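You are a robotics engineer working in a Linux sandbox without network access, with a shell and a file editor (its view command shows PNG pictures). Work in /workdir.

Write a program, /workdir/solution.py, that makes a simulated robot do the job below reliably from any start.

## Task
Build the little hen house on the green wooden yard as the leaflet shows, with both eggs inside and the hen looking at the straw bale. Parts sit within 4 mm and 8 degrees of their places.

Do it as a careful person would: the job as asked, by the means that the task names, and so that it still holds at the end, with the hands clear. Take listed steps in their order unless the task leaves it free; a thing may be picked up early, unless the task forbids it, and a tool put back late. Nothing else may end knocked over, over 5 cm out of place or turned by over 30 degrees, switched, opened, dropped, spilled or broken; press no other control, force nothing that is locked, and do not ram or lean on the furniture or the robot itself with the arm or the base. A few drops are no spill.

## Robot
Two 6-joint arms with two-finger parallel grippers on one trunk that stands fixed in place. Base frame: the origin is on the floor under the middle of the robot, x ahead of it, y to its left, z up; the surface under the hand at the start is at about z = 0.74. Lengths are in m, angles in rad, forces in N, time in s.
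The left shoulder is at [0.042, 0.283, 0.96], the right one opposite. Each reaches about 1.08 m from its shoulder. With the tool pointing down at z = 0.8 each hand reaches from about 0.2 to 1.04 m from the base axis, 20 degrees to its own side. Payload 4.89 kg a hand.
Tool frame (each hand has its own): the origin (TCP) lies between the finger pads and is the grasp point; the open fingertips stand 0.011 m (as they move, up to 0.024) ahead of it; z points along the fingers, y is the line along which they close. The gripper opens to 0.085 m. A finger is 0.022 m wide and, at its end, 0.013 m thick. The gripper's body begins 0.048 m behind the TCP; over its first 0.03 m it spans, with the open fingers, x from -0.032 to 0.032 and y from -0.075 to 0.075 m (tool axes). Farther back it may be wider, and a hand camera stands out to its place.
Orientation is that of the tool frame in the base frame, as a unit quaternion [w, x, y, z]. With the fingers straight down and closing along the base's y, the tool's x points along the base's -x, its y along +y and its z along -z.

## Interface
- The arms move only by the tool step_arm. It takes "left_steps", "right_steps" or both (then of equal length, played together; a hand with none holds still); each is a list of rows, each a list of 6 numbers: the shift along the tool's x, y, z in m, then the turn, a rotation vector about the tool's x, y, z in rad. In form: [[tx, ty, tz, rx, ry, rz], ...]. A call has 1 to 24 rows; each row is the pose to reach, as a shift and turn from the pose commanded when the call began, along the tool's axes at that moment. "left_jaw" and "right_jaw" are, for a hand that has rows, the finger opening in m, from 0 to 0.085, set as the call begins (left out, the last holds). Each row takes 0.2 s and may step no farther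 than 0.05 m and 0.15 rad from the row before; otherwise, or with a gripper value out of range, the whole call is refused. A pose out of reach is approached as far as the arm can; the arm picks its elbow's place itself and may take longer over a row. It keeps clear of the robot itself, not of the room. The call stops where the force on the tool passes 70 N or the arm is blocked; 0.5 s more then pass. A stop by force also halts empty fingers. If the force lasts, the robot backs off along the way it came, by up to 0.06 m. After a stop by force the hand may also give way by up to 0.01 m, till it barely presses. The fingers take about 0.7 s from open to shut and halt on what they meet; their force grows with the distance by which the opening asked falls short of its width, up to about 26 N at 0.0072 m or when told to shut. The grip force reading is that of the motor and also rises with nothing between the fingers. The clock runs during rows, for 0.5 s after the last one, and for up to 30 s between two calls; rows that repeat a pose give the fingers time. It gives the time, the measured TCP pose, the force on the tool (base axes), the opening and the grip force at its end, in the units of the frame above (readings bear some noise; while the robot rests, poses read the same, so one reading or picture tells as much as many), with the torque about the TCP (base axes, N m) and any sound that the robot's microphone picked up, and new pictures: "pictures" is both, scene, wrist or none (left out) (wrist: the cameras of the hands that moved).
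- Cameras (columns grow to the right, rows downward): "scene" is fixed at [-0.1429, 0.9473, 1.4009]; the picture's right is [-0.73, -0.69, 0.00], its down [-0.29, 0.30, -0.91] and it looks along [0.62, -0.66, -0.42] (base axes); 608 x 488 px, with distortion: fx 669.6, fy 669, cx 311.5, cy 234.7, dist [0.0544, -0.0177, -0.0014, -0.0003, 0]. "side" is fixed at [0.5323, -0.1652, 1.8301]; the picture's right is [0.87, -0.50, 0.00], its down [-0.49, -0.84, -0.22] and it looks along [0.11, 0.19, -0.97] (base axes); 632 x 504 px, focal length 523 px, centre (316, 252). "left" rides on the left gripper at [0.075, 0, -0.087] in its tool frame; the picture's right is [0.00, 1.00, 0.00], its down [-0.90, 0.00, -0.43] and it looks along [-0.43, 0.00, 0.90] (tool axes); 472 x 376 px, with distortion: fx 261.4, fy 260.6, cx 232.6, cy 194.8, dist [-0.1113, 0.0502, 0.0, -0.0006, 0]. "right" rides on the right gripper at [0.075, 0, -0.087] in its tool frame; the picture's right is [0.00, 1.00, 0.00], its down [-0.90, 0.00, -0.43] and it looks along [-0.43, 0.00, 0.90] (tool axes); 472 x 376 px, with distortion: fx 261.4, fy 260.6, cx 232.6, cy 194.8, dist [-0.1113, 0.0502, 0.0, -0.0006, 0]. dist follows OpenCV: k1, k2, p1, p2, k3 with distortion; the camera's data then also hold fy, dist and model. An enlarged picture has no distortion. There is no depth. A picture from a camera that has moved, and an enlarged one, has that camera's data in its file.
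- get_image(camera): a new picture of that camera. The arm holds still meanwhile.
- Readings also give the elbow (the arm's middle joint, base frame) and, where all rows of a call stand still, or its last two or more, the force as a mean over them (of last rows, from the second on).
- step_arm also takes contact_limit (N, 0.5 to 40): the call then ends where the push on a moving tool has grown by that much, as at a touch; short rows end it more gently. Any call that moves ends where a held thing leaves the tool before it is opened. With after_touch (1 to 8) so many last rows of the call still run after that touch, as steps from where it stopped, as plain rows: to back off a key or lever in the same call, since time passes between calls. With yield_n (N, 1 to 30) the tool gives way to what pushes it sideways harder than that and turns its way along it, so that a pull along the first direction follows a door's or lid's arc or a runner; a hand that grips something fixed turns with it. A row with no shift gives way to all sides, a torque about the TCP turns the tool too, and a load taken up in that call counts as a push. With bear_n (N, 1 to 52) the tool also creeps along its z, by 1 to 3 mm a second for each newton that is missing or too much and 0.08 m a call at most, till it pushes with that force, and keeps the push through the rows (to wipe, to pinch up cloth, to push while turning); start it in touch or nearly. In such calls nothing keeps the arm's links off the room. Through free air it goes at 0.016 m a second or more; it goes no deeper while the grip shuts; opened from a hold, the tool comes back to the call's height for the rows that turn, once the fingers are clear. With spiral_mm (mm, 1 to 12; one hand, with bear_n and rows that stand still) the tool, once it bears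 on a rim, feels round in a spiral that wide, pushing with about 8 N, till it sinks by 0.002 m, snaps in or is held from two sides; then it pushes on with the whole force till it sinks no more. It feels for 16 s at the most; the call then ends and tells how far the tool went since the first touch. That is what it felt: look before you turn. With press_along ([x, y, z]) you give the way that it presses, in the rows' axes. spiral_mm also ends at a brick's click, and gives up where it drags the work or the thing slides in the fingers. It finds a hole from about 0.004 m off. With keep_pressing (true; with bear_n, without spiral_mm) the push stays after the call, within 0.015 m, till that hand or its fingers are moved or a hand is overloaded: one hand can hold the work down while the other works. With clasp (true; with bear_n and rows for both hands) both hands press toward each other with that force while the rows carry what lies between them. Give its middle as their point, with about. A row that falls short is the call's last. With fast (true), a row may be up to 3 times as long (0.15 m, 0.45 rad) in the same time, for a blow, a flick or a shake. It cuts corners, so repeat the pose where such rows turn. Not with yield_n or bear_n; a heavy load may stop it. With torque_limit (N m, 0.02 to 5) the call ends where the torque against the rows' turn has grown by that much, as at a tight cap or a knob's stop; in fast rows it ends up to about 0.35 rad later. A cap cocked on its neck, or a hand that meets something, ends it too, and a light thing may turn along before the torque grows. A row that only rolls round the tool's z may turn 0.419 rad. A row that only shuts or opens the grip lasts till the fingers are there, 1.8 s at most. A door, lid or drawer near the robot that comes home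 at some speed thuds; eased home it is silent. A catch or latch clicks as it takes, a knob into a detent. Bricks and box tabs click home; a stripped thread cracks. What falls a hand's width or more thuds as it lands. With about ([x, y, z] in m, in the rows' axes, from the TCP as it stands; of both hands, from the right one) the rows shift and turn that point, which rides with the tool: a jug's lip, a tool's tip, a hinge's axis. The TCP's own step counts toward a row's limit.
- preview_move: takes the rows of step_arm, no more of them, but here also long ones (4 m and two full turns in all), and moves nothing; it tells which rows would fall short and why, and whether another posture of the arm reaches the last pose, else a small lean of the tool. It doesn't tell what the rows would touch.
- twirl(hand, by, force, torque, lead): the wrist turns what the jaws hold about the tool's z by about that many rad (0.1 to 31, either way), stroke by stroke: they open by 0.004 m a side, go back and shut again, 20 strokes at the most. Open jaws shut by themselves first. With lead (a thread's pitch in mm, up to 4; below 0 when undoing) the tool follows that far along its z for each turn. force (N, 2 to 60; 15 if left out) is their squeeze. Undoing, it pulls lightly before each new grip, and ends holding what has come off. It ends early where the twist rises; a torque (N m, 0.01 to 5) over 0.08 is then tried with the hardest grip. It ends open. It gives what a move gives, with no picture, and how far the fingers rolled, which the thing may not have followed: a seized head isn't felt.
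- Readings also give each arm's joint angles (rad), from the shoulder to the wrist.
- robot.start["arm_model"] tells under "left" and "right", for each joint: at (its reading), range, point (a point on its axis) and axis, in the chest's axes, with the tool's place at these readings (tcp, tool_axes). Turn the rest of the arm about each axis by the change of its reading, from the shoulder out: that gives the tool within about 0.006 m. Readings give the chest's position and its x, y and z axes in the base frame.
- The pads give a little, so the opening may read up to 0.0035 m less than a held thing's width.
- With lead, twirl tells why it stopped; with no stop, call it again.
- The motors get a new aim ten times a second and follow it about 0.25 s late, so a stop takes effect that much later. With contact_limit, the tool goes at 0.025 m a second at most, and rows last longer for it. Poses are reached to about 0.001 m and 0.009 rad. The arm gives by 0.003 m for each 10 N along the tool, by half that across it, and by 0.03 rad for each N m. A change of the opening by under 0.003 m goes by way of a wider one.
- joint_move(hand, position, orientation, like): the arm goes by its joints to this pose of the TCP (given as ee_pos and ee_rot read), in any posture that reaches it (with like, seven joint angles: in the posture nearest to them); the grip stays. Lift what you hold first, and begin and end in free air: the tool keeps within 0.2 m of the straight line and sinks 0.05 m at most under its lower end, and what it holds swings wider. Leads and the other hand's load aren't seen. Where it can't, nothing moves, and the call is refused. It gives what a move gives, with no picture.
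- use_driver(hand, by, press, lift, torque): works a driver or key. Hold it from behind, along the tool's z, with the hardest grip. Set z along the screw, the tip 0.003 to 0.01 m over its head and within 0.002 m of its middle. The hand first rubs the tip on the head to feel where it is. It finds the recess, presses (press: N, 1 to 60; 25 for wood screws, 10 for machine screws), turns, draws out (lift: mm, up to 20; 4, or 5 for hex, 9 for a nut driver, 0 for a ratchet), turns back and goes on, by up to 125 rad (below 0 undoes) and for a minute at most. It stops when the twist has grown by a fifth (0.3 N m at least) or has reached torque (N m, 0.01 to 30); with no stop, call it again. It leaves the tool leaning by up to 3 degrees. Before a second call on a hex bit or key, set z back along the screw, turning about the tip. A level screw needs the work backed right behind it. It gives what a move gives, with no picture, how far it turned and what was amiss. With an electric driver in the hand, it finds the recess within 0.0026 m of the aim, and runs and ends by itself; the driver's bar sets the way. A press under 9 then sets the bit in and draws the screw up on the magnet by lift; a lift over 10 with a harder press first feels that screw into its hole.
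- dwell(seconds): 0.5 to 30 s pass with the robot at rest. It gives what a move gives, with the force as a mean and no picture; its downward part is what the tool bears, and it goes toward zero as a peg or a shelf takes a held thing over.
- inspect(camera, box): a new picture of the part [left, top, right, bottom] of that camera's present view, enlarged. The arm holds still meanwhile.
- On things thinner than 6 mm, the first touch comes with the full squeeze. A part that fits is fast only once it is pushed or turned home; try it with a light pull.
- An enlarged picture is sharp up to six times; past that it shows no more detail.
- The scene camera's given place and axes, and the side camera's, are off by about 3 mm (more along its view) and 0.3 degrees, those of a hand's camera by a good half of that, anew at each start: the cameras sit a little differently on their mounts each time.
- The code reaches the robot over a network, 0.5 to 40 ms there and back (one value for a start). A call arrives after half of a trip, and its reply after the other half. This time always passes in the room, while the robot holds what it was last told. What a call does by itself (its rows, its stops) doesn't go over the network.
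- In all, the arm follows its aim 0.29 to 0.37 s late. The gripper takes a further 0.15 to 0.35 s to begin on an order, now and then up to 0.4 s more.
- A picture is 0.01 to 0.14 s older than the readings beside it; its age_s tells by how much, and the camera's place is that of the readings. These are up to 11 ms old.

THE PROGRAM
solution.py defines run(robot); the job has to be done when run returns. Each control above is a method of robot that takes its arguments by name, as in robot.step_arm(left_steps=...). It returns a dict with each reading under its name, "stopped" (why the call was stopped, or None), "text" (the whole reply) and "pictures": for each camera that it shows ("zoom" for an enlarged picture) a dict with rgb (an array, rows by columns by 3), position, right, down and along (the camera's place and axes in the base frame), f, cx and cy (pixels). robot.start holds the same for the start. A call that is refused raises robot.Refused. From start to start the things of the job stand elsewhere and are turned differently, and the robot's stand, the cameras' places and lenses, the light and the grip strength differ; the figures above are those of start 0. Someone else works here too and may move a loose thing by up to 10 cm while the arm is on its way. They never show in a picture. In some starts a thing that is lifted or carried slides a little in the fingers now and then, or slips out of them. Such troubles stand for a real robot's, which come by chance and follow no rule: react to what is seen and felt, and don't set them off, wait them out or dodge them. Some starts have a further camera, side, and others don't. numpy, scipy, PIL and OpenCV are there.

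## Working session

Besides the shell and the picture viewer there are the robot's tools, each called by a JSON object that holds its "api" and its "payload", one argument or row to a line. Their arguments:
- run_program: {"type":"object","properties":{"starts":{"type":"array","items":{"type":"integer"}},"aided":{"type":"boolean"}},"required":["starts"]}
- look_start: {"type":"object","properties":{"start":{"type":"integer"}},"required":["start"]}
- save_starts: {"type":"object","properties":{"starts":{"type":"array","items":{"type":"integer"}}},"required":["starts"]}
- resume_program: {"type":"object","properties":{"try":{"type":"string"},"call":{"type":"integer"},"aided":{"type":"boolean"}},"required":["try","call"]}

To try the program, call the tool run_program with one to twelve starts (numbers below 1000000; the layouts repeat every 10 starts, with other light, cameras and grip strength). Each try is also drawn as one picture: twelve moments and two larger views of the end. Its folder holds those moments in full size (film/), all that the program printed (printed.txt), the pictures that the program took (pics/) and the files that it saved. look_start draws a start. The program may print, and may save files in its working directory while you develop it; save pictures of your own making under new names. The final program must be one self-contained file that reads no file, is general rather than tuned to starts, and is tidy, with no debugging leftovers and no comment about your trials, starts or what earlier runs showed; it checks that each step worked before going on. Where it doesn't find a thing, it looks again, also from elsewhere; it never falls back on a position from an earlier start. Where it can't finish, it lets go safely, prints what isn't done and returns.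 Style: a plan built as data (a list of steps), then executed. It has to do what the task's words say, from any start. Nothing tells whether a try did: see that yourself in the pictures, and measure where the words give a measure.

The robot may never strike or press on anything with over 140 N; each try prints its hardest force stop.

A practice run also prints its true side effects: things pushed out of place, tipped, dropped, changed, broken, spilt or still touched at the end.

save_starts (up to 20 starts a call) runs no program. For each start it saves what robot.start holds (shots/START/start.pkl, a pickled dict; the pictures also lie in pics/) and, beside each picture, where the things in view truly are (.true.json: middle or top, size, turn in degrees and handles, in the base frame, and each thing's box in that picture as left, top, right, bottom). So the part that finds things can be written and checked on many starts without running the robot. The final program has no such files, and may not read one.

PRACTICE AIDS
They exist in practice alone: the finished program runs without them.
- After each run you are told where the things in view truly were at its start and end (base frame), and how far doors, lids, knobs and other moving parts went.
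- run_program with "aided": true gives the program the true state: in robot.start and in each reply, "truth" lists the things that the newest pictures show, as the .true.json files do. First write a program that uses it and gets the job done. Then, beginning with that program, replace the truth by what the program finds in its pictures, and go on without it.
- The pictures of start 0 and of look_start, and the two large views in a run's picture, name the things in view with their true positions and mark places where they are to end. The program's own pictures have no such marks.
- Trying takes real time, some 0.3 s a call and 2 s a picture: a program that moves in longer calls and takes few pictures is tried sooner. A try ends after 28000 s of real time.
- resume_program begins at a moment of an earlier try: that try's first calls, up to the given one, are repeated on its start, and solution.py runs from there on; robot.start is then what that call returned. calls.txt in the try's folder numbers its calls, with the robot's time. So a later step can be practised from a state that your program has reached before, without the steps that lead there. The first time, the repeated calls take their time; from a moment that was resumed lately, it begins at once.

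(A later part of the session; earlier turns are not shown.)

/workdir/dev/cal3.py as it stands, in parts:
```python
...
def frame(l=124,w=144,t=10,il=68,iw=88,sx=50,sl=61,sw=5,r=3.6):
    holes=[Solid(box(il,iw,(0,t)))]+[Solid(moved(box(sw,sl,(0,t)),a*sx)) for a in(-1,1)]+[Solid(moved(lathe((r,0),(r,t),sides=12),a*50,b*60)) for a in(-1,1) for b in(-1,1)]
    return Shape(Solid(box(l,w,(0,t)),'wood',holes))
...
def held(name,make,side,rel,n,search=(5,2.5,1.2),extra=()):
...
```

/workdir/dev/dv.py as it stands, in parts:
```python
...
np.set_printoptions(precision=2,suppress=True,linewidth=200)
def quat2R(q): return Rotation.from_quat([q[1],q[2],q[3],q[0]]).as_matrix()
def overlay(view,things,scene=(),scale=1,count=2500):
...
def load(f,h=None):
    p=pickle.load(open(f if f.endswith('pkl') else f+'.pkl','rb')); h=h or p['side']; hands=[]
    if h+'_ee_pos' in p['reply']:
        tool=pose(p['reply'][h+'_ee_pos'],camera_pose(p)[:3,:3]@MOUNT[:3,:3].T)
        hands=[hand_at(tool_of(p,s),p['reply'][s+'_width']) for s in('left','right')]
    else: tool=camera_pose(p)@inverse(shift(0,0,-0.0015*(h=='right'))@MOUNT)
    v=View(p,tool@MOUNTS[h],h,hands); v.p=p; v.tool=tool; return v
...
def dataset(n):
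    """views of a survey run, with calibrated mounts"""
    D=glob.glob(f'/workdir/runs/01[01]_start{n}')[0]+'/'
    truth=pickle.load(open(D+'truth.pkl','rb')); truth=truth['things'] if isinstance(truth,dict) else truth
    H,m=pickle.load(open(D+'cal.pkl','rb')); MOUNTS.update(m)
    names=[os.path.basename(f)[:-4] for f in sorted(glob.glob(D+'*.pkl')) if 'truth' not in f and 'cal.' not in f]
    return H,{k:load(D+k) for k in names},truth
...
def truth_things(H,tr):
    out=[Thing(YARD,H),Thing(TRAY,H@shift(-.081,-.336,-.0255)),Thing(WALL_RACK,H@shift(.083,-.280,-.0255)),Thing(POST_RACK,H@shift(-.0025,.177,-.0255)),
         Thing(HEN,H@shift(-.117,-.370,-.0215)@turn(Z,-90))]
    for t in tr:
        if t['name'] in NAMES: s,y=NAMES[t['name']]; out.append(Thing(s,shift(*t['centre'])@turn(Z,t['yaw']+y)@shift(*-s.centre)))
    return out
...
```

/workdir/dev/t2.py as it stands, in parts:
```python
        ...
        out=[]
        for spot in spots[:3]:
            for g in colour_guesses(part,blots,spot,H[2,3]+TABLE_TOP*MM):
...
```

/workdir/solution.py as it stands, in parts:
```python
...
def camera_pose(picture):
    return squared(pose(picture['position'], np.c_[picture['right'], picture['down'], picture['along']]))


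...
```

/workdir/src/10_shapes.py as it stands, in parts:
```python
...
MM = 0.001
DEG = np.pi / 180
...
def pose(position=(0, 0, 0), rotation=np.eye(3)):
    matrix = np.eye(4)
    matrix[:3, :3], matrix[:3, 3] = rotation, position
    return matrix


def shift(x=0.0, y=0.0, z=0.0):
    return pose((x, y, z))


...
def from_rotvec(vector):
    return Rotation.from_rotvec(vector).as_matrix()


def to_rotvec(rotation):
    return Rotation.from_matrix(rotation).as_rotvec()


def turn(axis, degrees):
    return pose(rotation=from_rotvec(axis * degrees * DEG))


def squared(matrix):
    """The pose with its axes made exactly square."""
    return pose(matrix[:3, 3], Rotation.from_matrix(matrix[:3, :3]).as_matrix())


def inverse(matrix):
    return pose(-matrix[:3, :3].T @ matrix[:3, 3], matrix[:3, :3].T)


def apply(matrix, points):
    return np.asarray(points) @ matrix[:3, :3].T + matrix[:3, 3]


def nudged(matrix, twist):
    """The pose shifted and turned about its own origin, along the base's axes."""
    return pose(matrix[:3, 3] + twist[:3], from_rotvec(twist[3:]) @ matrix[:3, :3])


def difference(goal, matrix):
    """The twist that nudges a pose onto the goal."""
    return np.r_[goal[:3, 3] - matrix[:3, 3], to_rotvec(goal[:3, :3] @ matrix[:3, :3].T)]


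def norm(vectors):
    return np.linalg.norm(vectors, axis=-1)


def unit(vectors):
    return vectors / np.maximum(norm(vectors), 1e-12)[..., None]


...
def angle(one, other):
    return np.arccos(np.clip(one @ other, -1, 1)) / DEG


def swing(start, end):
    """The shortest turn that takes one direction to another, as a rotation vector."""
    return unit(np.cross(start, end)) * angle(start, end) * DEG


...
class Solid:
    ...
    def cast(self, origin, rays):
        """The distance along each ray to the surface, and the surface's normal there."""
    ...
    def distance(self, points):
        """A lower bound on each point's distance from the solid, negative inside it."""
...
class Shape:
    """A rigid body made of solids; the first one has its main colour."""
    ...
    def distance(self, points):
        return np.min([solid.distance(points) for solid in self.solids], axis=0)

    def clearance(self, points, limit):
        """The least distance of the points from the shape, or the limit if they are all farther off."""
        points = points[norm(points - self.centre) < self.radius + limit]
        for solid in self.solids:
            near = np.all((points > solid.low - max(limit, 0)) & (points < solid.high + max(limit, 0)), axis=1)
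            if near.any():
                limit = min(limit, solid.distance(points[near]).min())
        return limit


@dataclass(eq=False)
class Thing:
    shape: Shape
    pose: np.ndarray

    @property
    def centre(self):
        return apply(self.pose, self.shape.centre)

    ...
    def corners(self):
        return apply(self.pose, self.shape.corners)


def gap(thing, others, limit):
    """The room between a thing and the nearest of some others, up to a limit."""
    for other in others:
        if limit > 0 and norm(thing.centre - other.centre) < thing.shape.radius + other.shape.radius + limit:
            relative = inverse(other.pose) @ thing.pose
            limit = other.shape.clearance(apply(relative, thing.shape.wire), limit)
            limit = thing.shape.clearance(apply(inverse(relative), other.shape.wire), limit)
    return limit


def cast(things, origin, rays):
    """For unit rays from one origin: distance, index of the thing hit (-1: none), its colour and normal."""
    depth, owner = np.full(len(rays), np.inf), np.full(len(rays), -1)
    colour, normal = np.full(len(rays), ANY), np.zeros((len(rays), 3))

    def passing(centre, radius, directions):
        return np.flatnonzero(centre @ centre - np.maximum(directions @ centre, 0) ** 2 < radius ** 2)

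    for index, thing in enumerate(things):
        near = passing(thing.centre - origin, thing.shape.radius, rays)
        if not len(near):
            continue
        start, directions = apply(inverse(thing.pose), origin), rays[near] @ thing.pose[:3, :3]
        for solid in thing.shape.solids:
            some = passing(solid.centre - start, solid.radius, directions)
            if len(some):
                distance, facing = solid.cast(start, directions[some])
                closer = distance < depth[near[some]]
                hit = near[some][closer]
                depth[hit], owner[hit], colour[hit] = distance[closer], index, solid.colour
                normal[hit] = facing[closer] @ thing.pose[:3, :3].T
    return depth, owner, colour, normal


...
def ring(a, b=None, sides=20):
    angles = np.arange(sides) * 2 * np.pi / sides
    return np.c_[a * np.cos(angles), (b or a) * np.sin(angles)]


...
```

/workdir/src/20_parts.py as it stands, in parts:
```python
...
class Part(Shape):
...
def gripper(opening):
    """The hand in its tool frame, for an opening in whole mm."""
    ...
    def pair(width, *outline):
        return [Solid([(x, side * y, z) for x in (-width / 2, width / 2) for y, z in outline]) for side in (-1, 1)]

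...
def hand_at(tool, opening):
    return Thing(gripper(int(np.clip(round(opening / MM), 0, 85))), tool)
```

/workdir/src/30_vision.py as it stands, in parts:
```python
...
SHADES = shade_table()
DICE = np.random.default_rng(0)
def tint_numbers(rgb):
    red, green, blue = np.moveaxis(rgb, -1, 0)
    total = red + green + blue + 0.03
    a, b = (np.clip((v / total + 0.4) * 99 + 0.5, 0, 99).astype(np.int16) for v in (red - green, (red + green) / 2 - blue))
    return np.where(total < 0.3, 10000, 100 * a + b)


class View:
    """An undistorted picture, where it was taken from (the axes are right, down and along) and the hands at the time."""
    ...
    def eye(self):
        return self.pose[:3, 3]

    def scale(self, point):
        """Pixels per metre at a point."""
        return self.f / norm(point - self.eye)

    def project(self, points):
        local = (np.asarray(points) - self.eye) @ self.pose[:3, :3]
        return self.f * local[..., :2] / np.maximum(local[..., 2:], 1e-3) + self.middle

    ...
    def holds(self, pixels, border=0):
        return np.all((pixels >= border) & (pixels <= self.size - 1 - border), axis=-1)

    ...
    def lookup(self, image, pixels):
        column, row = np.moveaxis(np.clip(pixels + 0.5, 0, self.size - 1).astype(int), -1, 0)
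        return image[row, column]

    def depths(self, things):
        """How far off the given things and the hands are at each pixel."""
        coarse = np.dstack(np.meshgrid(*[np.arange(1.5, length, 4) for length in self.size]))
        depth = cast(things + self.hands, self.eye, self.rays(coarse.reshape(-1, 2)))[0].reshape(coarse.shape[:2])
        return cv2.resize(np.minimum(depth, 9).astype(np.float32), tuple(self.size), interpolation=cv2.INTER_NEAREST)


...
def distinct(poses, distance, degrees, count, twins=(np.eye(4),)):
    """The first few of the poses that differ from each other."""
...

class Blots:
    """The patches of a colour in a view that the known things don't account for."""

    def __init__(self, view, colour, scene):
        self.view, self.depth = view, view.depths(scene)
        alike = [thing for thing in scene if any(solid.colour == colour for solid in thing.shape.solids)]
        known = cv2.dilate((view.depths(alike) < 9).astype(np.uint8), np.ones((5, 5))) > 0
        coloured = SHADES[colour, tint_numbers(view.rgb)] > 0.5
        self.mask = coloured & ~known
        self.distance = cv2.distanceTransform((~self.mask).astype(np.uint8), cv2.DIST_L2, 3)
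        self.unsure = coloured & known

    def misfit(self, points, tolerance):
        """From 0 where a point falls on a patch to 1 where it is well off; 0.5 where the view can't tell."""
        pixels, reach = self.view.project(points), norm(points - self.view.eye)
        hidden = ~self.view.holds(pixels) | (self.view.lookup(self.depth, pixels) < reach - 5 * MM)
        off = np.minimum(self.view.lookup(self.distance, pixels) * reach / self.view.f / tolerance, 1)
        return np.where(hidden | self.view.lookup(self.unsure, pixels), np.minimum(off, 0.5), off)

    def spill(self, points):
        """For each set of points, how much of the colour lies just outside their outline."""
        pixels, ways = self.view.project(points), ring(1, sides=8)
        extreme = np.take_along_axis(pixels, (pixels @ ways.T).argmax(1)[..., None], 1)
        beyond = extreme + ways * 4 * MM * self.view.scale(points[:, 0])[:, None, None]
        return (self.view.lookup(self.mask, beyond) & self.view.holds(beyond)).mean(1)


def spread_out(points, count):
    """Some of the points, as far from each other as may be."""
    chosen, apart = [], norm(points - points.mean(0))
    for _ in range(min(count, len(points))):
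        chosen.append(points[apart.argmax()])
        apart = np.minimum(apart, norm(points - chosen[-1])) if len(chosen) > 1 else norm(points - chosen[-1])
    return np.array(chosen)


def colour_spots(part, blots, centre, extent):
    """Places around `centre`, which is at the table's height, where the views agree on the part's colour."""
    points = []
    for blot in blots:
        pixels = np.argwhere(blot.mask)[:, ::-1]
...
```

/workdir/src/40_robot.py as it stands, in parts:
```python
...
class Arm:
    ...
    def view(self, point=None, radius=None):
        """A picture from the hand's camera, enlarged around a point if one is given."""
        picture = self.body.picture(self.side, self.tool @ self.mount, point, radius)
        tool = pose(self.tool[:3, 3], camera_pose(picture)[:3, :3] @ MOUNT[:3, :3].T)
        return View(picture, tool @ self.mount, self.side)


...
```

View /workdir/v/m.png

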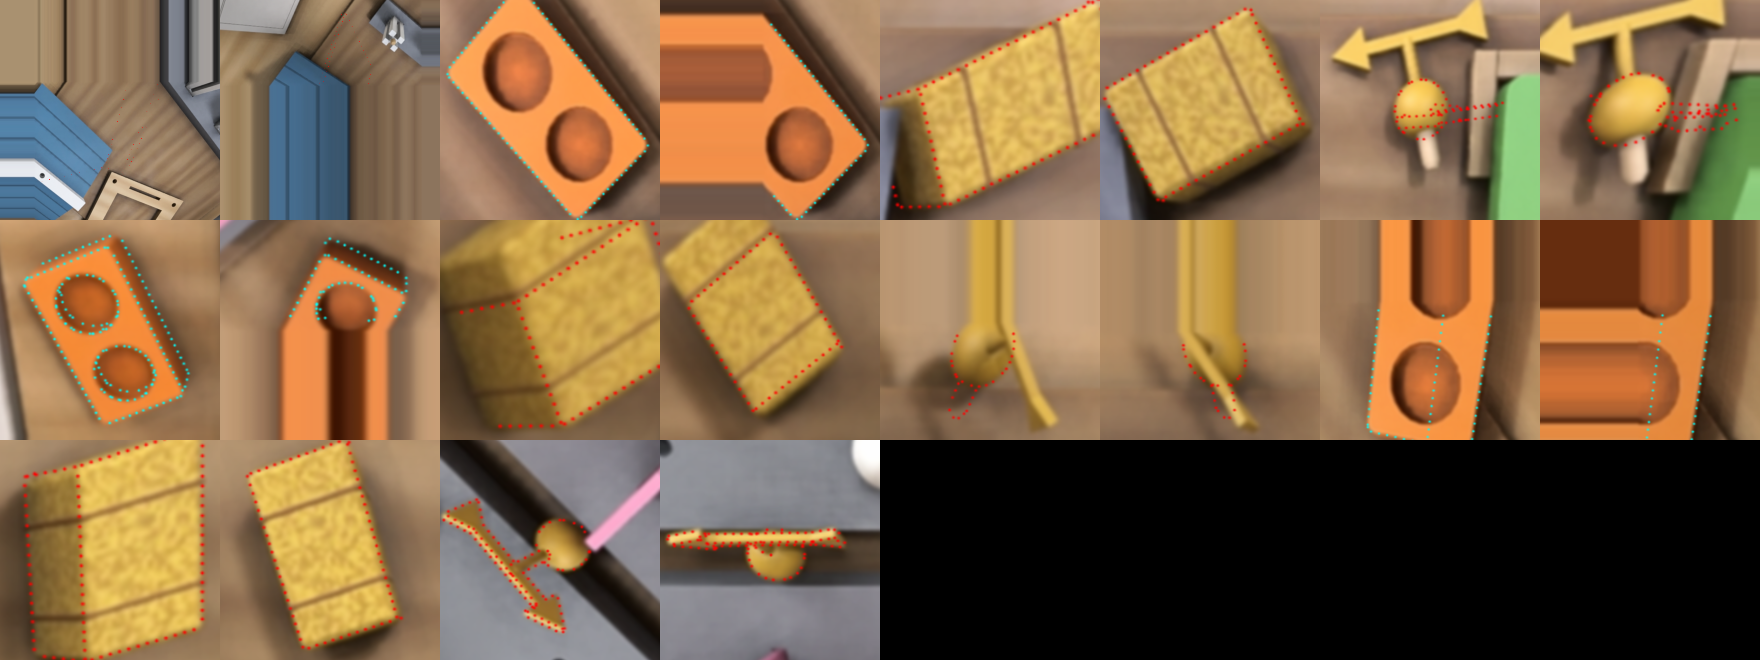

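```bash
cd /workdir && python3 - <<'E'
s=open('src/30_vision.py').read()
i=s.index('class Blots:')
s=s[:i]+'''class Blots:
    """The patches of a colour in a view that the known things don't account for."""

    def __init__(self, view, colour, scene):
        self.view, self.depth = view, view.depths(scene)
        alike = [thing for thing in scene if any(solid.colour == colour for solid in thing.shape.solids)]
        known = cv2.dilate((view.depths(alike) < 9).astype(np.uint8), np.ones((9, 9))) > 0
        coloured = SHADES[colour, tint_numbers(view.rgb)] > 0.5
        self.mask, self.unsure = coloured & ~known, coloured & known
        self.distance = cv2.distanceTransform((~self.mask).astype(np.uint8), cv2.DIST_L2, 3)

    def misfit(self, points, tolerance):
        """From 0 where a point falls on a patch to 1 where it is well off; 0.5 where the view can't tell."""
        pixels, reach = self.view.project(points), norm(points - self.view.eye)
        hidden = ~self.view.holds(pixels) | (self.view.lookup(self.depth, pixels) < reach - 5 * MM)
        off = np.minimum(self.view.lookup(self.distance, pixels) * reach / self.view.f / tolerance, 1)
        return np.where(hidden | self.view.lookup(self.unsure, pixels), np.minimum(off, 0.5), off)

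    def patch(self, points):
        """The pixels of the patches that most of the points fall on."""
        labels = cv2.connectedComponents(self.mask.astype(np.uint8))[1]
        pixels = self.view.project(points)
        counts = np.bincount(self.view.lookup(labels, pixels) * self.view.holds(pixels))
        return np.argwhere(np.isin(labels, 1 + np.flatnonzero(counts[1:] > 0.08 * len(points))))[:, ::-1]


def spread_out(points, count):
    """Some of the points, as far from each other as may be."""
    chosen, apart = [], norm(points - points.mean(0))
    for _ in range(min(count, len(points))):
        chosen.append(points[apart.argmax()])
        apart = np.minimum(apart, norm(points - chosen[-1])) if len(chosen) > 1 else norm(points - chosen[-1])
    return np.array(chosen)


def colour_spots(part, blots, centre, extent):
    """Clouds of points around `centre`, which is at the table's height, where the views agree on the part's colour."""
    points = []
    for blot in blots:
        pixels = np.argwhere(blot.mask)[:, ::-1]
        if len(pixels):
            rays = blot.view.rays(pixels[DICE.integers(len(pixels), size=min(len(pixels), 4000))])
            heights = centre[2] + np.minimum(DICE.exponential(0.04, len(rays)), 0.2)
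            points += list(blot.view.eye + rays * ((heights - blot.view.eye[2]) / np.minimum(rays[:, 2], -0.05))[:, None])
    points = np.reshape(points, (-1, 3))
    points = points[np.all(np.abs(points - centre)[:, :2] < extent, axis=1)]
    misfits = np.array([blot.misfit(points, 3 * MM) for blot in blots])
    seen = (misfits < 0.5).sum(0)
    points = points[((misfits == 1).sum(0) <= 0.25 * seen) & (seen >= 2)]
    spots = []
    while len(points) >= 10 and len(spots) < 5:
        near = norm(points - points[DICE.integers(len(points), size=40), None]) < 1.2 * part.radius
        spots.append(points[near[near.sum(1).argmax()]])
        points = points[norm(points - spots[-1].mean(0)) > 1.3 * part.radius]
    return [spot for spot in spots if len(spot) >= 10]


def resting_turns(part, count):
    """Rotations of a part: half of them lay it on a face of its hull, the others are any at all."""
    hull = ConvexHull(part.corners)
    sides = part.corners[hull.simplices]
    areas = norm(np.cross(sides[:, 1] - sides[:, 0], sides[:, 2] - sides[:, 0]))
    downs = hull.equations[DICE.choice(len(areas), count // 2, p=areas / areas.sum()), :3] + DICE.normal(size=(count // 2, 3)) * 0.03
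    lying = from_rotvec(np.outer(DICE.uniform(-np.pi, np.pi, len(downs)), Z)) @ from_rotvec(swing(unit(downs), -Z))
    return np.concatenate([lying, Rotation.random(count // 2, random_state=DICE).as_matrix()])


def colour_guesses(part, blots, spot, floor):
    """Likely poses of a part, lying in any way, that cover a spot of its colour and no more."""
    probes = spread_out(np.vstack([Shape(solid).wire for solid in part.solids if solid.colour == part.colour]), 40) - part.centre
    ways, hull = ring(1, sides=12), part.corners[ConvexHull(part.corners).vertices] - part.centre
    patches = sorted([(blot, blot.patch(spot)) for blot in blots], key=lambda pair: -len(pair[1]))[:4]
    patches = [(blot, (pixels @ ways.T).max(0)) for blot, pixels in patches if len(pixels)]
    turns = resting_turns(part, 3000)
    centres = spot.mean(0) + DICE.normal(size=(len(turns), 3)) * 0.15 * part.radius
    centres[::2, 2] = floor + 4 * MM - (turns[::2, 2] @ hull.T).min(1)
    for size in (1, 0.7, 0.5, 0.35, 0.25, 0.15, 0.1, 0.0):
        points = centres[:, None] + probes @ turns.transpose(0, 2, 1)
        tolerance = 2 * MM + (0.1 + 0.4 * size) * part.radius
        height = centres[:, 2] + (turns[:, 2] @ hull.T).min(1) - floor
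        cost = 20 * np.maximum(-height, 0) + np.maximum(height - 0.01, 0)
        for blot, reach in patches:
            uncovered = (reach - (blot.view.project(points) @ ways.T).max(1)) / blot.view.scale(spot.mean(0))
            cost += (blot.misfit(points, tolerance).mean(1) + 0.5 * np.clip(uncovered / tolerance, 0, 1).mean(1)) / len(patches)
        best = [pose(centres[k], turns[k]) for k in np.argsort(cost)[:500]]
        best = np.array(distinct(best, 0.4 * part.radius, 30, 25, [pose(rotation=twin[:3, :3]) for twin in part.twins]))
        parents = np.r_[np.arange(len(best)), (DICE.uniform(size=1200) ** 1.5 * len(best)).astype(int)]
        twists = DICE.normal(size=(len(parents), 6)) * size * np.repeat([0.12 * part.radius, 0.2], 3)
        twists[:len(best)] = 0
        centres, turns = best[parents, :3, 3] + twists[:, :3], from_rotvec(twists[:, 3:]) @ best[parents, :3, :3]
    return [matrix @ shift(*-part.centre) for matrix in best[:6]]
'''
open('src/30_vision.py','w').write(s)
s=open('src/10_shapes.py').read()
s=s.replace("    return unit(np.cross(start, end)) * angle(start, end) * DEG\n","    return unit(np.cross(start, end)) * angle(start, end)[..., None] * DEG\n")
open('src/10_shapes.py','w').write(s)
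E
sed -i 's/for spot in spots\[:3\]/for spot in spots[:2]/' dev/t2.py; python3 dev/t2.py 30 31 32 33 34 35
```

```text
30 roof 1.2+0.1+3.3s [10191, 92] [(287, 0.55), (-541, 0.02), (-369, 0.09), (-489, 0.02), (-339, 0.06), (796, 0.85), (-510, 0.03), (-538, 0.02), (-397, 0.04), (-388, 0.01)] [0.65]
30 nest 1.0+0.1+2.4s [6548, 1019, 192, 24, 15] [(82, 0.42), (151, 0.6), (382, 0.8), (124, 0.56), (51, 0.39), (-48, 0.29)] [2.1]
30 straw bale 1.1+0.1+2.9s [4252, 1754, 273, 227, 145] [(35, 0.39), (-46, 0.26), (-42, 0.27), (-139, 0.07), (-111, 0.11), (-195, 0.05), (-150, 0.09)] []
30 weather vane 1.0+0.0+3.4s [1891, 300, 61] [(110, 0.43), (31, 0.37), (-83, 0.27), (-154, 0.21), (14, 0.35), (89, 0.42), (-78, 0.28), (-47, 0.31), (51, 0.39)] []
31 roof 1.1+0.1+3.7s [11220, 175, 135] [(756, 0.83), (-512, 0.03), (-730, 0.01), (-670, 0.02), (-649, 0.01), (448, 0.63), (-492, 0.03), (-731, 0.01), (-377, 0.02), (-697, 0.01)] [0.65]
31 nest 1.2+0.2+2.9s [7002, 722, 692, 191, 143] [(602, 0.75), (-18, 0.29), (-47, 0.18), (-69, 0.22), (14, 0.39)] [0.72]
31 straw bale 1.0+0.1+2.9s [6682, 844, 619, 255, 78] [(234, 0.66), (-108, 0.06), (-104, 0.05), (-106, 0.07), (-85, 0.09), (-108, 0.06), (-102, 0.05)] []
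31 weather vane 1.0+0.1+2.9s [1192, 62, 46, 32, 17] [(74, 0.45), (129, 0.55), (-107, 0.02), (-154, 0.02), (-172, 0.01), (-152, 0.02), (-139, 0.01), (-155, 0.02)] []
32 roof 0.9+0.3+2.5s [18520, 3530, 306, 43] [(792, 0.91), (-498, 0.02), (-548, 0.03), (0, 0.0), (-125, 0.05), (0, 0.0), (-55, 0.08), (0, 0.0), (-107, 0.02)] [0.96]
32 nest 1.0+0.1+2.4s [6808, 992, 788, 249, 159] [(32, 0.41), (91, 0.55), (148, 0.58), (92, 0.66), (117, 0.67), (50, 0.47), (86, 0.54), (49, 0.47), (-4, 0.33)] [18.52]
32 straw bale 1.2+0.1+3.0s [3967, 778, 98, 90, 58] [(176, 0.66), (22, 0.38), (-11, 0.31), (-197, 0.02), (-206, 0.03), (-175, 0.02)] []
32 weather vane 1.1+0.1+3.1s [936, 120, 41, 28] [(98, 0.44), (14, 0.35), (-196, 0.01), (-180, 0.02), (-172, 0.02), (-171, 0.02), (-164, 0.02)] []
33 roof 1.0+0.1+2.1s [11881, 4000, 165, 141, 38] [(826, 0.77), (-540, 0.01), (-439, 0.02), (-208, 0.03), (-282, 0.01), (-129, 0.07), (-185, 0.04), (-224, 0.03)] [0.62]
33 nest 0.9+0.1+1.7s [1469, 185, 33, 11] [(183, 0.6), (19, 0.4), (-53, 0.15), (78, 0.55), (51, 0.47), (59, 0.48)] [6.44]
33 straw bale 1.0+0.1+2.6s [4856, 1781, 388, 226, 147] [(149, 0.59), (38, 0.41), (82, 0.51), (17, 0.37), (-30, 0.21), (-76, 0.12), (-82, 0.08)] []
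33 weather vane 1.0+0.1+2.4s [2043, 322, 71] [(157, 0.63), (16, 0.37), (-92, 0.09), (81, 0.5), (-113, 0.11), (-17, 0.3), (-69, 0.17), (-66, 0.1), (-4, 0.3)] []
34 roof 0.7+0.1+3.0s [13244, 159] [(670, 0.86), (-379, 0.07), (-452, 0.03), (-583, 0.01), (-633, 0.02), (678, 0.87), (-326, 0.03), (-347, 0.01)] [0.66]
34 nest 0.7+0.1+2.6s [11209, 856, 216, 212, 60] [(519, 0.76), (870, 0.76), (-9, 0.34), (521, 0.77), (901, 0.77), (889, 0.78)] [1.43]
34 straw bale 0.8+0.1+1.4s [5236, 1242, 250, 247, 190] [(139, 0.56), (-38, 0.13), (-44, 0.12), (-71, 0.08)] []
34 weather vane 1.0+0.1+2.0s [1445, 202, 31, 25, 10] [(127, 0.63), (37, 0.42), (103, 0.61), (42, 0.44)] []
35 roof 1.1+0.2+2.6s [18748, 3978, 230, 147, 61] [(741, 0.72), (-778, 0.01), (-421, 0.04), (-648, 0.01), (-803, 0.01), (0, 0.0), (0, 0.0), (-162, 0.03), (-222, 0.01), (-213, 0.02)] [0.96]
35 nest 1.2+0.2+3.1s [12201, 596, 271, 150, 131] [(505, 0.77), (890, 0.76), (499, 0.77), (889, 0.76), (232, 0.55)] [0.46]
35 straw bale 0.8+0.1+3.1s [6881, 941, 588, 306, 135] [(289, 0.73), (140, 0.52), (-145, 0.06), (-171, 0.05)] []
35 weather vane 1.2+0.1+3.4s [1060, 133, 62, 47, 12] [(195, 0.55), (-233, 0.03), (-132, 0.07), (-201, 0.04), (-125, 0.08), (-238, 0.03)] []
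```

View /workdir/v/m.png

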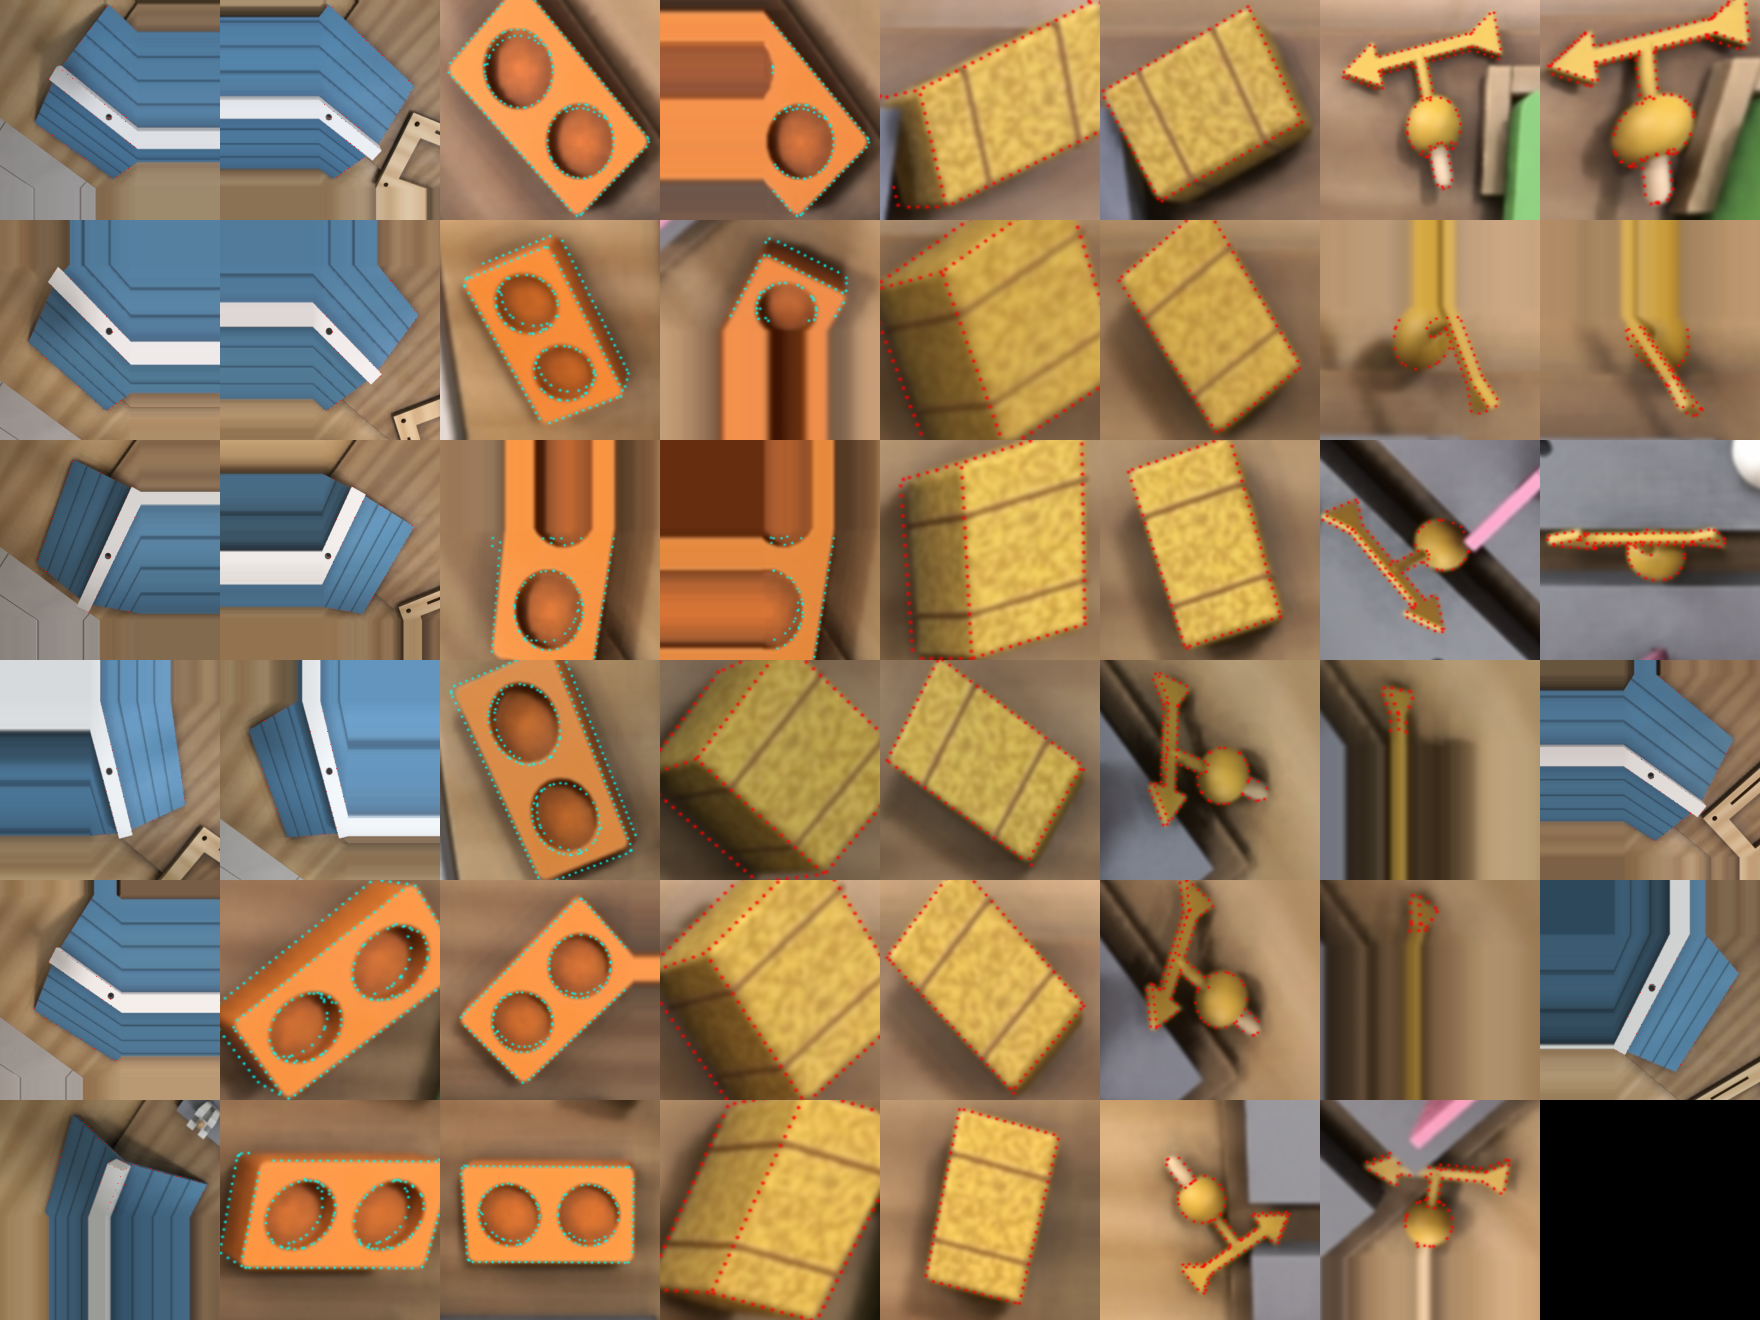

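```bash
cd /workdir && python3 - <<'E'
s=open('src/10_shapes.py').read()
old=s[s.index('def gap(thing'):s.index('def cast(things')]
new='''def gap(thing, others, limit):
    """The room between a thing and the nearest of some others, up to a limit; negative where they overlap."""
    low, high = thing.corners.min(0), thing.corners.max(0)
    for other in others:
        corners = other.corners
        if limit > 0 and np.all(corners.min(0) < high + limit) and np.all(corners.max(0) > low - limit):
            relative = inverse(other.pose) @ thing.pose
            limit = other.shape.clearance(apply(relative, thing.shape.wire), limit)
            limit = thing.shape.clearance(apply(inverse(relative), other.shape.wire), limit)
    return limit


'''
s=s.replace(old,new)
old=s[s.index('    def clearance(self'):s.index('@dataclass(eq=False)\nclass Thing')]
new='''    def clearance(self, points, limit):
        """The least distance of the points from the shape, or the limit if they are all farther off."""
        points = within(points, self.corners.min(0), self.corners.max(0), limit)
        for solid in self.solids if len(points) else ():
            near = within(points, solid.low, solid.high, limit)
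            if len(near):
                limit = min(limit, solid.distance(near).min())
        return limit


def within(points, low, high, margin):
    """Those of the points that lie in a box or near it."""
    inside = np.abs(points - (low + high) / 2) < (high - low) / 2 + max(margin, 0)
    return points[inside[:, 0] & inside[:, 1] & inside[:, 2]]


'''
s=s.replace(old,new)
s=s.replace('''def norm(vectors):''','''def turn_between(one, other):
    """By how many degrees two poses are turned from each other."""
    return norm(difference(one, other)[3:]) / DEG


def norm(vectors):''')
open('src/10_shapes.py','w').write(s)
E
cat > src/40_robot.py <<'E'


# ---------------------------------------------------------------- the robot

DOWN = turn(Y, 180)
MOUNT = shift(0.075, 0, -0.087) @ turn(Y, -25.45) @ turn(Z, 90)
OPEN = 0.085
LINK = 0.07     # no link of an arm reaches farther than this from its skeleton


class Trouble(Exception):
    """A step went wrong in a way that looking again may mend."""


class Chain:
    """The kinematics of a six-joint arm in its elbow-up posture."""

    def __init__(self, model, chest, sign):
        points, across = np.array(model['point']) + chest, np.array(model['axis'][1])
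        self.sign, self.base, self.limits = sign, points[0], np.delete(model['range'], 2, axis=0)
        inboard = (self.base - points) @ across
        flat = points + inboard[:, None] * across
        self.upper, self.fore = norm(flat[3] - flat[1]), norm(flat[4] - flat[3])
        self.offset, self.wrist = inboard[5], norm((flat[6] - flat[5])[:2])
        self.hand = points[5, 2] - model['tcp'][2] - chest[2]

    def angles(self, tool):
        """The joint angles that come nearest to a tool pose."""
        reach = tool[:3, 3] - self.hand * tool[:3, 2] - self.base
        bearing = np.arctan2(reach[1], reach[0]) + np.arcsin(min(self.offset / norm(reach[:2]), 1))
        outward, across = np.array([np.cos(bearing), np.sin(bearing), 0]), np.array([-np.sin(bearing), np.cos(bearing), 0])
        pitch = np.arctan2(tool[:3, 2] @ outward, -tool[2, 2])
        axis = np.cos(pitch) * outward + np.sin(pitch) * Z
        out, up = (reach - self.wrist * axis) @ outward, (reach - self.wrist * axis)[2]
        elbow = np.arccos(np.clip((out ** 2 + up ** 2 - self.upper ** 2 - self.fore ** 2) / (2 * self.upper * self.fore), -1, 1))
        shoulder = np.arctan2(out, up) - np.arctan2(self.fore * np.sin(elbow), self.upper + self.fore * np.cos(elbow))
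        return np.array([-self.sign * bearing, shoulder, elbow, shoulder + elbow + pitch,
                         np.arccos(np.clip(-self.sign * tool[:3, 2] @ across, -1, 1)),
                         -self.sign * np.arctan2(axis @ tool[:3, 1], -axis @ tool[:3, 0])])

    def allows(self, angles, ease):
        """Whether the joints stay off their ends and the arm isn't stretched or folded, with an ease from 0 to 1."""
        inside = np.all(np.abs(angles - self.limits.mean(1)) < np.ptp(self.limits, axis=1) / 2 - 0.03 - 0.12 * ease)
        return inside and 0.15 + 0.2 * ease < angles[2] < 2.5 and abs(np.cos(angles[4])) < 0.95 - 0.03 * ease

    def forward(self, angles):
        """The tool's pose and the arm's skeleton at some joint angles."""
        bearing, shoulder, elbow, roll = -self.sign * angles[0], angles[1], angles[1] + angles[2], -self.sign * angles[5]
        outward, across = np.array([np.cos(bearing), np.sin(bearing), 0]), np.array([-np.sin(bearing), np.cos(bearing), 0])
        joint = self.base + self.upper * (np.sin(shoulder) * outward + np.cos(shoulder) * Z)
        end = joint + self.fore * (np.sin(elbow) * outward + np.cos(elbow) * Z)
        axis, inboard = np.cos(angles[3] - elbow) * outward + np.sin(angles[3] - elbow) * Z, -self.offset * across
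        z = np.sin(angles[4]) * np.cross(across, axis) - self.sign * np.cos(angles[4]) * across
        x = -np.cos(roll) * axis - np.sin(roll) * np.cross(z, axis)
        centre = end + inboard + self.wrist * axis
        skeleton = [self.base + inboard, joint + inboard, joint, end, end + inboard, centre, centre + 0.06 * z]
        return pose(centre + self.hand * z, np.c_[x, np.cross(z, x), z]), np.array(skeleton)


class Posture:
    """The space that an arm takes up, with its hand and what that holds."""

    def __init__(self, chain, angles, opening, held=None):
        self.tool, skeleton = chain.forward(angles)
        self.balls = np.vstack([np.linspace(a, b, count, endpoint=False)
                                for a, b, count in zip(skeleton, skeleton[1:], (8, 2, 8, 3, 2, 2))] + [skeleton[-1]])
        self.things = [hand_at(self.tool, opening)] + ([Thing(held.shape, self.tool @ held.pose)] if held else [])

    def room(self, scene, limit):
        """The room between all this and some things, up to a limit."""
        for thing in self.things:
            limit = gap(thing, scene, limit)
        return link_room(self.balls[:17], self.things, link_room(self.balls, scene, limit))

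    def arm_room(self, other, limit):
        """The room between the links of this arm and all of another one, and the other way round."""
        limit = min(limit, norm(self.balls[:, None] - other.balls).min() - 2 * LINK)
        return link_room(self.balls, other.things, link_room(other.balls, self.things, limit))


def link_room(balls, things, limit):
    for thing in things:
        if limit > 0 and norm(balls - thing.centre).min() < thing.shape.radius + LINK + limit:
            limit = thing.shape.clearance(apply(inverse(thing.pose), balls), limit + LINK) - LINK
    return limit


class Arm:
    """One arm: its readings, its plain moves and its camera. `held` is the part in its fingers, in the tool frame."""

    def __init__(self, body, side, sign):
        self.body, self.side, self.sign = body, side, sign
        self.chain = Chain(body.reply['arm_model'][side], np.array(body.reply['chest position']), sign)
        self.aim, self.jaw, self.mount, self.held = self.tool, OPEN, MOUNT.copy(), None

    @property
    def other(self):
        return next(arm for arm in self.body.arms if arm is not self)

    @property
    def tool(self):
        reply = self.body.reply
        return pose(reply[f'{self.side}_ee_pos'], Rotation.from_quat(np.roll(reply[f'{self.side}_ee_rot'], -1)).as_matrix())

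    @property
    def width(self):
        return self.body.reply[f'{self.side}_width']

    @property
    def now(self):
        return Posture(self.chain, self.chain.angles(self.tool), self.width, self.held)

    def posture(self, tool, opening, held=None, ease=1.0):
        """The arm at a tool pose; None where that is out of reach."""
        angles = self.chain.angles(tool)
        return Posture(self.chain, angles, opening, held) if self.chain.allows(angles, ease) else None

    def follow(self, poses, jaw=None, rest=0, **options):
        """Goes through tool poses, and tells whether the arm stopped before the last one."""
        poses = list(poses) + [poses[-1]] * rest
        for first in range(0, len(poses), 24):
            steps = [inverse(self.aim) @ matrix for matrix in poses[first:first + 24]]
            rows = {f'{self.side}_steps': [np.r_[step[:3, 3], to_rotvec(step[:3, :3])].tolist() for step in steps]}
            if jaw is not None and first == 0:
                self.jaw = rows[f'{self.side}_jaw'] = float(np.clip(jaw, 0, OPEN))
            self.body.reply = reply = self.body.robot.step_arm(**rows, **options)
            astray = reply['stopped'] or 'bear_n' in options or 'out of reach' in reply['text']
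            self.aim = self.tool if astray else squared(self.aim @ steps[-1])
            if reply['stopped']:
                return True
        return False

    def slide(self, goal, pace=0.02, **options):
        """Goes straight to a pose, by a pace a row, and tells whether the arm stopped before it."""
        twist = difference(goal, self.aim)
        rows = int(max(norm(twist[:3]) / pace, norm(twist[3:]) / 0.1)) + 1
        return self.follow([nudged(self.aim, twist * (k + 1) / rows) for k in range(rows)], **options)

    def settle(self, goal, tolerance, point=np.zeros(3)):
        """Corrects the aim till a point of the tool frame reads within a tolerance of where it is at the goal."""
        there = shift(*point)
        for _ in range(8):
            twist = difference(goal @ there, self.tool @ there)
            twist[3:] *= norm(twist[3:]) > 0.008
            if norm(twist[:3]) < tolerance and not twist[3:].any():
                return
            if self.slide(nudged(self.aim @ there, 0.75 * twist) @ inverse(there), rest=1):
                raise Trouble(f'the {self.side} arm was stopped')

    def set_jaw(self, opening):
        self.follow([self.aim], jaw=opening, rest=1)

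    def view(self, points=None):
        """A picture from the hand's camera, enlarged to show some points if they are given."""
        if points is None:
            picture = self.body.robot.get_image(camera=self.side)['pictures'][self.side]
        else:
            picture = self.body.robot.inspect(camera=self.side, box=self.box_around(points))['pictures']['zoom']
        axes = np.c_[picture['right'], picture['down'], picture['along']]
        tool = squared(pose(self.tool[:3, 3], axes @ MOUNT[:3, :3].T))
        return View(picture, tool @ self.mount, self.side, [hand_at(arm.tool, arm.width) for arm in self.body.arms])

    def box_around(self, points):
        lens = self.body.lenses[self.side]
        local, size = apply(inverse(self.tool @ self.mount), points), np.array(lens['rgb'].shape[1::-1])
        flat = np.clip(local[:, :2] / np.maximum(local[:, 2:], 0.01), -1, 1)
        k1, k2 = lens.get('dist', (0, 0))[:2]
        square = (flat ** 2).sum(1, keepdims=True)
        pixels = np.clip(lens['f'] * flat * (1 + k1 * square + k2 * square ** 2) + (lens['cx'], lens['cy']), 0, size)
        half = size / 2 * np.clip(((np.ptp(pixels, axis=0) + 24) / size).max(), 1 / 6, 1)
        middle = np.clip((pixels.min(0) + pixels.max(0)) / 2, half, size - half)
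        return np.r_[middle - half, middle + half].round().astype(int).tolist()


class Body:
    """The whole robot and its latest readings."""

    def __init__(self, robot):
        self.robot, self.reply, self.lenses = robot, robot.start, robot.start['pictures']
        self.arms = [Arm(self, 'left', 1), Arm(self, 'right', -1)]


# ---------------------------------------------------------------- ways through the air

def reachable(arm, tool):
    """The pose, drawn toward the arm's base as far as it takes to reach it."""
    inward = unit((arm.chain.base - tool[:3, 3]) * (1, 1, 0))
    poses = (shift(*inward * distance) @ tool for distance in np.arange(0, 0.3, 0.01))
    return next((matrix for matrix in poses if arm.chain.allows(arm.chain.angles(matrix), 1)), tool)


def rows_through(chain, poses):
    """Joint angles in short steps through some poses. The first and last legs are straight, the others go by the joints."""
    rows = []
    for leg, (start, end) in enumerate(zip(poses, poses[1:])):
        twist, one, other = difference(end, start), chain.angles(start), chain.angles(end)
        if len(poses) > 2 and leg in (0, len(poses) - 2):
            count = int(np.ceil(norm(twist[:3]) / 0.025))
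            rows += [chain.angles(nudged(start, twist * (k + 1) / count)) for k in range(count)]
        else:
            tools = [chain.forward(angles)[0] for angles in np.linspace(one, other, 13)]
            steps = np.array([difference(a, b) for a, b in zip(tools, tools[1:])])
            count = int(12 * max(norm(steps[:, :3]).max() / 0.04, norm(steps[:, 3:]).max() / 0.13)) + 1
            rows += list(np.linspace(one, other, count + 1)[1:])
    return rows


def way(arm, goal, scene):
    """Tool poses that take an arm to a goal over the things of the scene and past the other arm; None if none do."""
    other = arm.other.now
    obstacles = scene + other.things

    def posture(angles):
        return Posture(arm.chain, angles, arm.width if arm.held else max(arm.width, arm.jaw), arm.held)

    def room(there, limit):
        return there.arm_room(other, there.room(obstacles, limit))

    def clear(angles):
        there = posture(angles)
        wanted = min([0.015] + [0.7 * spare + 0.1 * norm(there.tool[:3, 3] - end.tool[:3, 3]) for end, spare in zip(ends, spares)])
        return arm.chain.allows(angles, -0.2) and (wanted <= 0 or room(there, wanted) > 0.999 * wanted)

    ends = [posture(arm.chain.angles(tool)) for tool in (arm.aim, goal)]
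    spares = [room(end, 0.025) for end in ends]
    top = max(thing.corners[:, 2].max() for thing in scene if thing.shape is not LEAFLET)
    lifts = [top - min(thing.corners[:, 2].min() for thing in end.things) for end in ends]
    ways = [[]] if norm(goal[:3, 3] - arm.aim[:3, 3]) < 0.05 else []
    for above in (0.03, 0.09, 0.16):
        up, down = (reachable(arm, shift(z=max(lift + above, 0)) @ end.tool) for end, lift in zip(ends, lifts))
        ways += [[up, down], [up, parking(arm), down]]
    for vias in ways:
        rows = rows_through(arm.chain, [arm.aim, *vias, goal])
        if all(clear(angles) for angles in rows):
            return [arm.chain.forward(angles)[0] for angles in rows]
    return None


def parking(arm):
    """Where a hand waits, high up and on its own side."""
    return shift(0.5, 0.4 * arm.sign, 1.12) @ DOWN


def camera_at(eye, yaw, pitch):
    """The tool pose that puts the hand's camera at a place, looking toward yaw and by pitch off straight down."""
    tool = turn(Z, yaw) @ turn(Y, 25.45 - pitch) @ DOWN
    return shift(*eye - (tool @ MOUNT)[:3, 3]) @ tool
E
cat > /tmp/a.py <<'E'
exec(open('/workdir/dev/dv.py').read())
class R: start=pickle.load(open('/workdir/shots/0/start.pkl','rb'))
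b=Body(R)
for a in b.arms:
    print(a.chain.angles(a.tool),R.start[a.side+'_joint angles'],vars(a.chain))
    for i in range(4):
        t=shift(.7,.1*a.sign,.85)@pose(rotation=from_rotvec(np.random.normal(size=3)*.4))@DOWN
        q=a.chain.angles(t); print(a.chain.allows(q,1),np.abs(a.chain.forward(q)[0]-t).max())
H,V,tr=dataset(30); T=truth_things(H,tr)+[Thing(GROUND,H),Thing(BRACKETS,H)]
a=b.arms[0]
for i in range(2):
  t0=time.time(); p=a.posture(shift(.61,.202,.85)@DOWN,.03); t1=time.time(); print(p.room(T,.01),t1-t0,time.time()-t1)
t0=time.time(); w=way(a,shift(.61,.202,.9)@turn(Z,120)@DOWN,T); print(len(w),time.time()-t0)
print(len(gripper(30).wire),len(GROUND.wire),len(YARD.wire))
E
python3 /tmp/a.py
```

```text
[0.13 0.28 1.52 1.81 1.57 0.13] [0.131, 0.283, 0.0, 1.524, 1.806, 1.571, 0.131] {'sign': 1, 'base': array([0.06, 0.42, 0.96]), 'limits': array([[-2.97,  2.97],
       [-1.66,  1.95],
       [ 0.03,  2.86],
       [-1.15,  4.76],
       [-2.97,  2.97],
       [-3.05,  3.05]]), 'upper': np.float64(0.42502453100120874), 'fore': np.float64(0.39200452704711125), 'offset': np.float64(0.13397515), 'wrist': np.float64(0.09994903354811577), 'hand': np.float64(0.24209999999999998)}
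True 3.3306690738754696e-16
True 3.3306690738754696e-16
True 2.220446049250313e-16
True 3.3306690738754696e-16
[0.21 0.08 1.78 1.86 1.57 0.21] [0.213, 0.08, 0.0, 1.777, 1.857, 1.571, 0.213] {'sign': -1, 'base': array([ 0.06, -0.42,  0.96]), 'limits': array([[-2.97,  2.97],
       [-1.66,  1.95],
       [ 0.03,  2.86],
       [-1.15,  4.76],
       [-2.97,  2.97],
       [-3.05,  3.05]]), 'upper': np.float64(0.4249916367785161), 'fore': np.float64(0.3919578924748425), 'offset': np.float64(-0.13405167), 'wrist': np.float64(0.10005021844318675), 'hand': np.float64(0.24209999999999998)}
True 1.1102230246251565e-16
True 2.220446049250313e-16
True 3.3306690738754696e-16
True 3.3306690738754696e-16Traceback (most recent call last):
  File "/tmp/a.py", line 9, in <module>
    H,V,tr=dataset(30); T=truth_things(H,tr)+[Thing(GROUND,H),Thing(BRACKETS,H)]
           ~~~~~~~^^^^
  File "<string>", line 40, in dataset
  File "<string>", line 21, in load
NameError: name 'camera_pose' is not defined
```

```bash
cd /workdir && python3 - <<'E'
s=open('dev/dv.py').read()
s=s.replace("def quat2R","def camera_pose(p): return squared(pose(p['position'], np.c_[p['right'], p['down'], p['along']]))\ndef quat2R",1)
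open('dev/dv.py','w').write(s)
E
python3 /tmp/a.py | tail -5
```

```text
True 1.1102230246251565e-16
0.005999999999999936 0.018709897994995117 0.02490687370300293
0.005999999999999936 0.0007085800170898438 0.0021643638610839844
19 0.05169057846069336
1915 4276 1260
```

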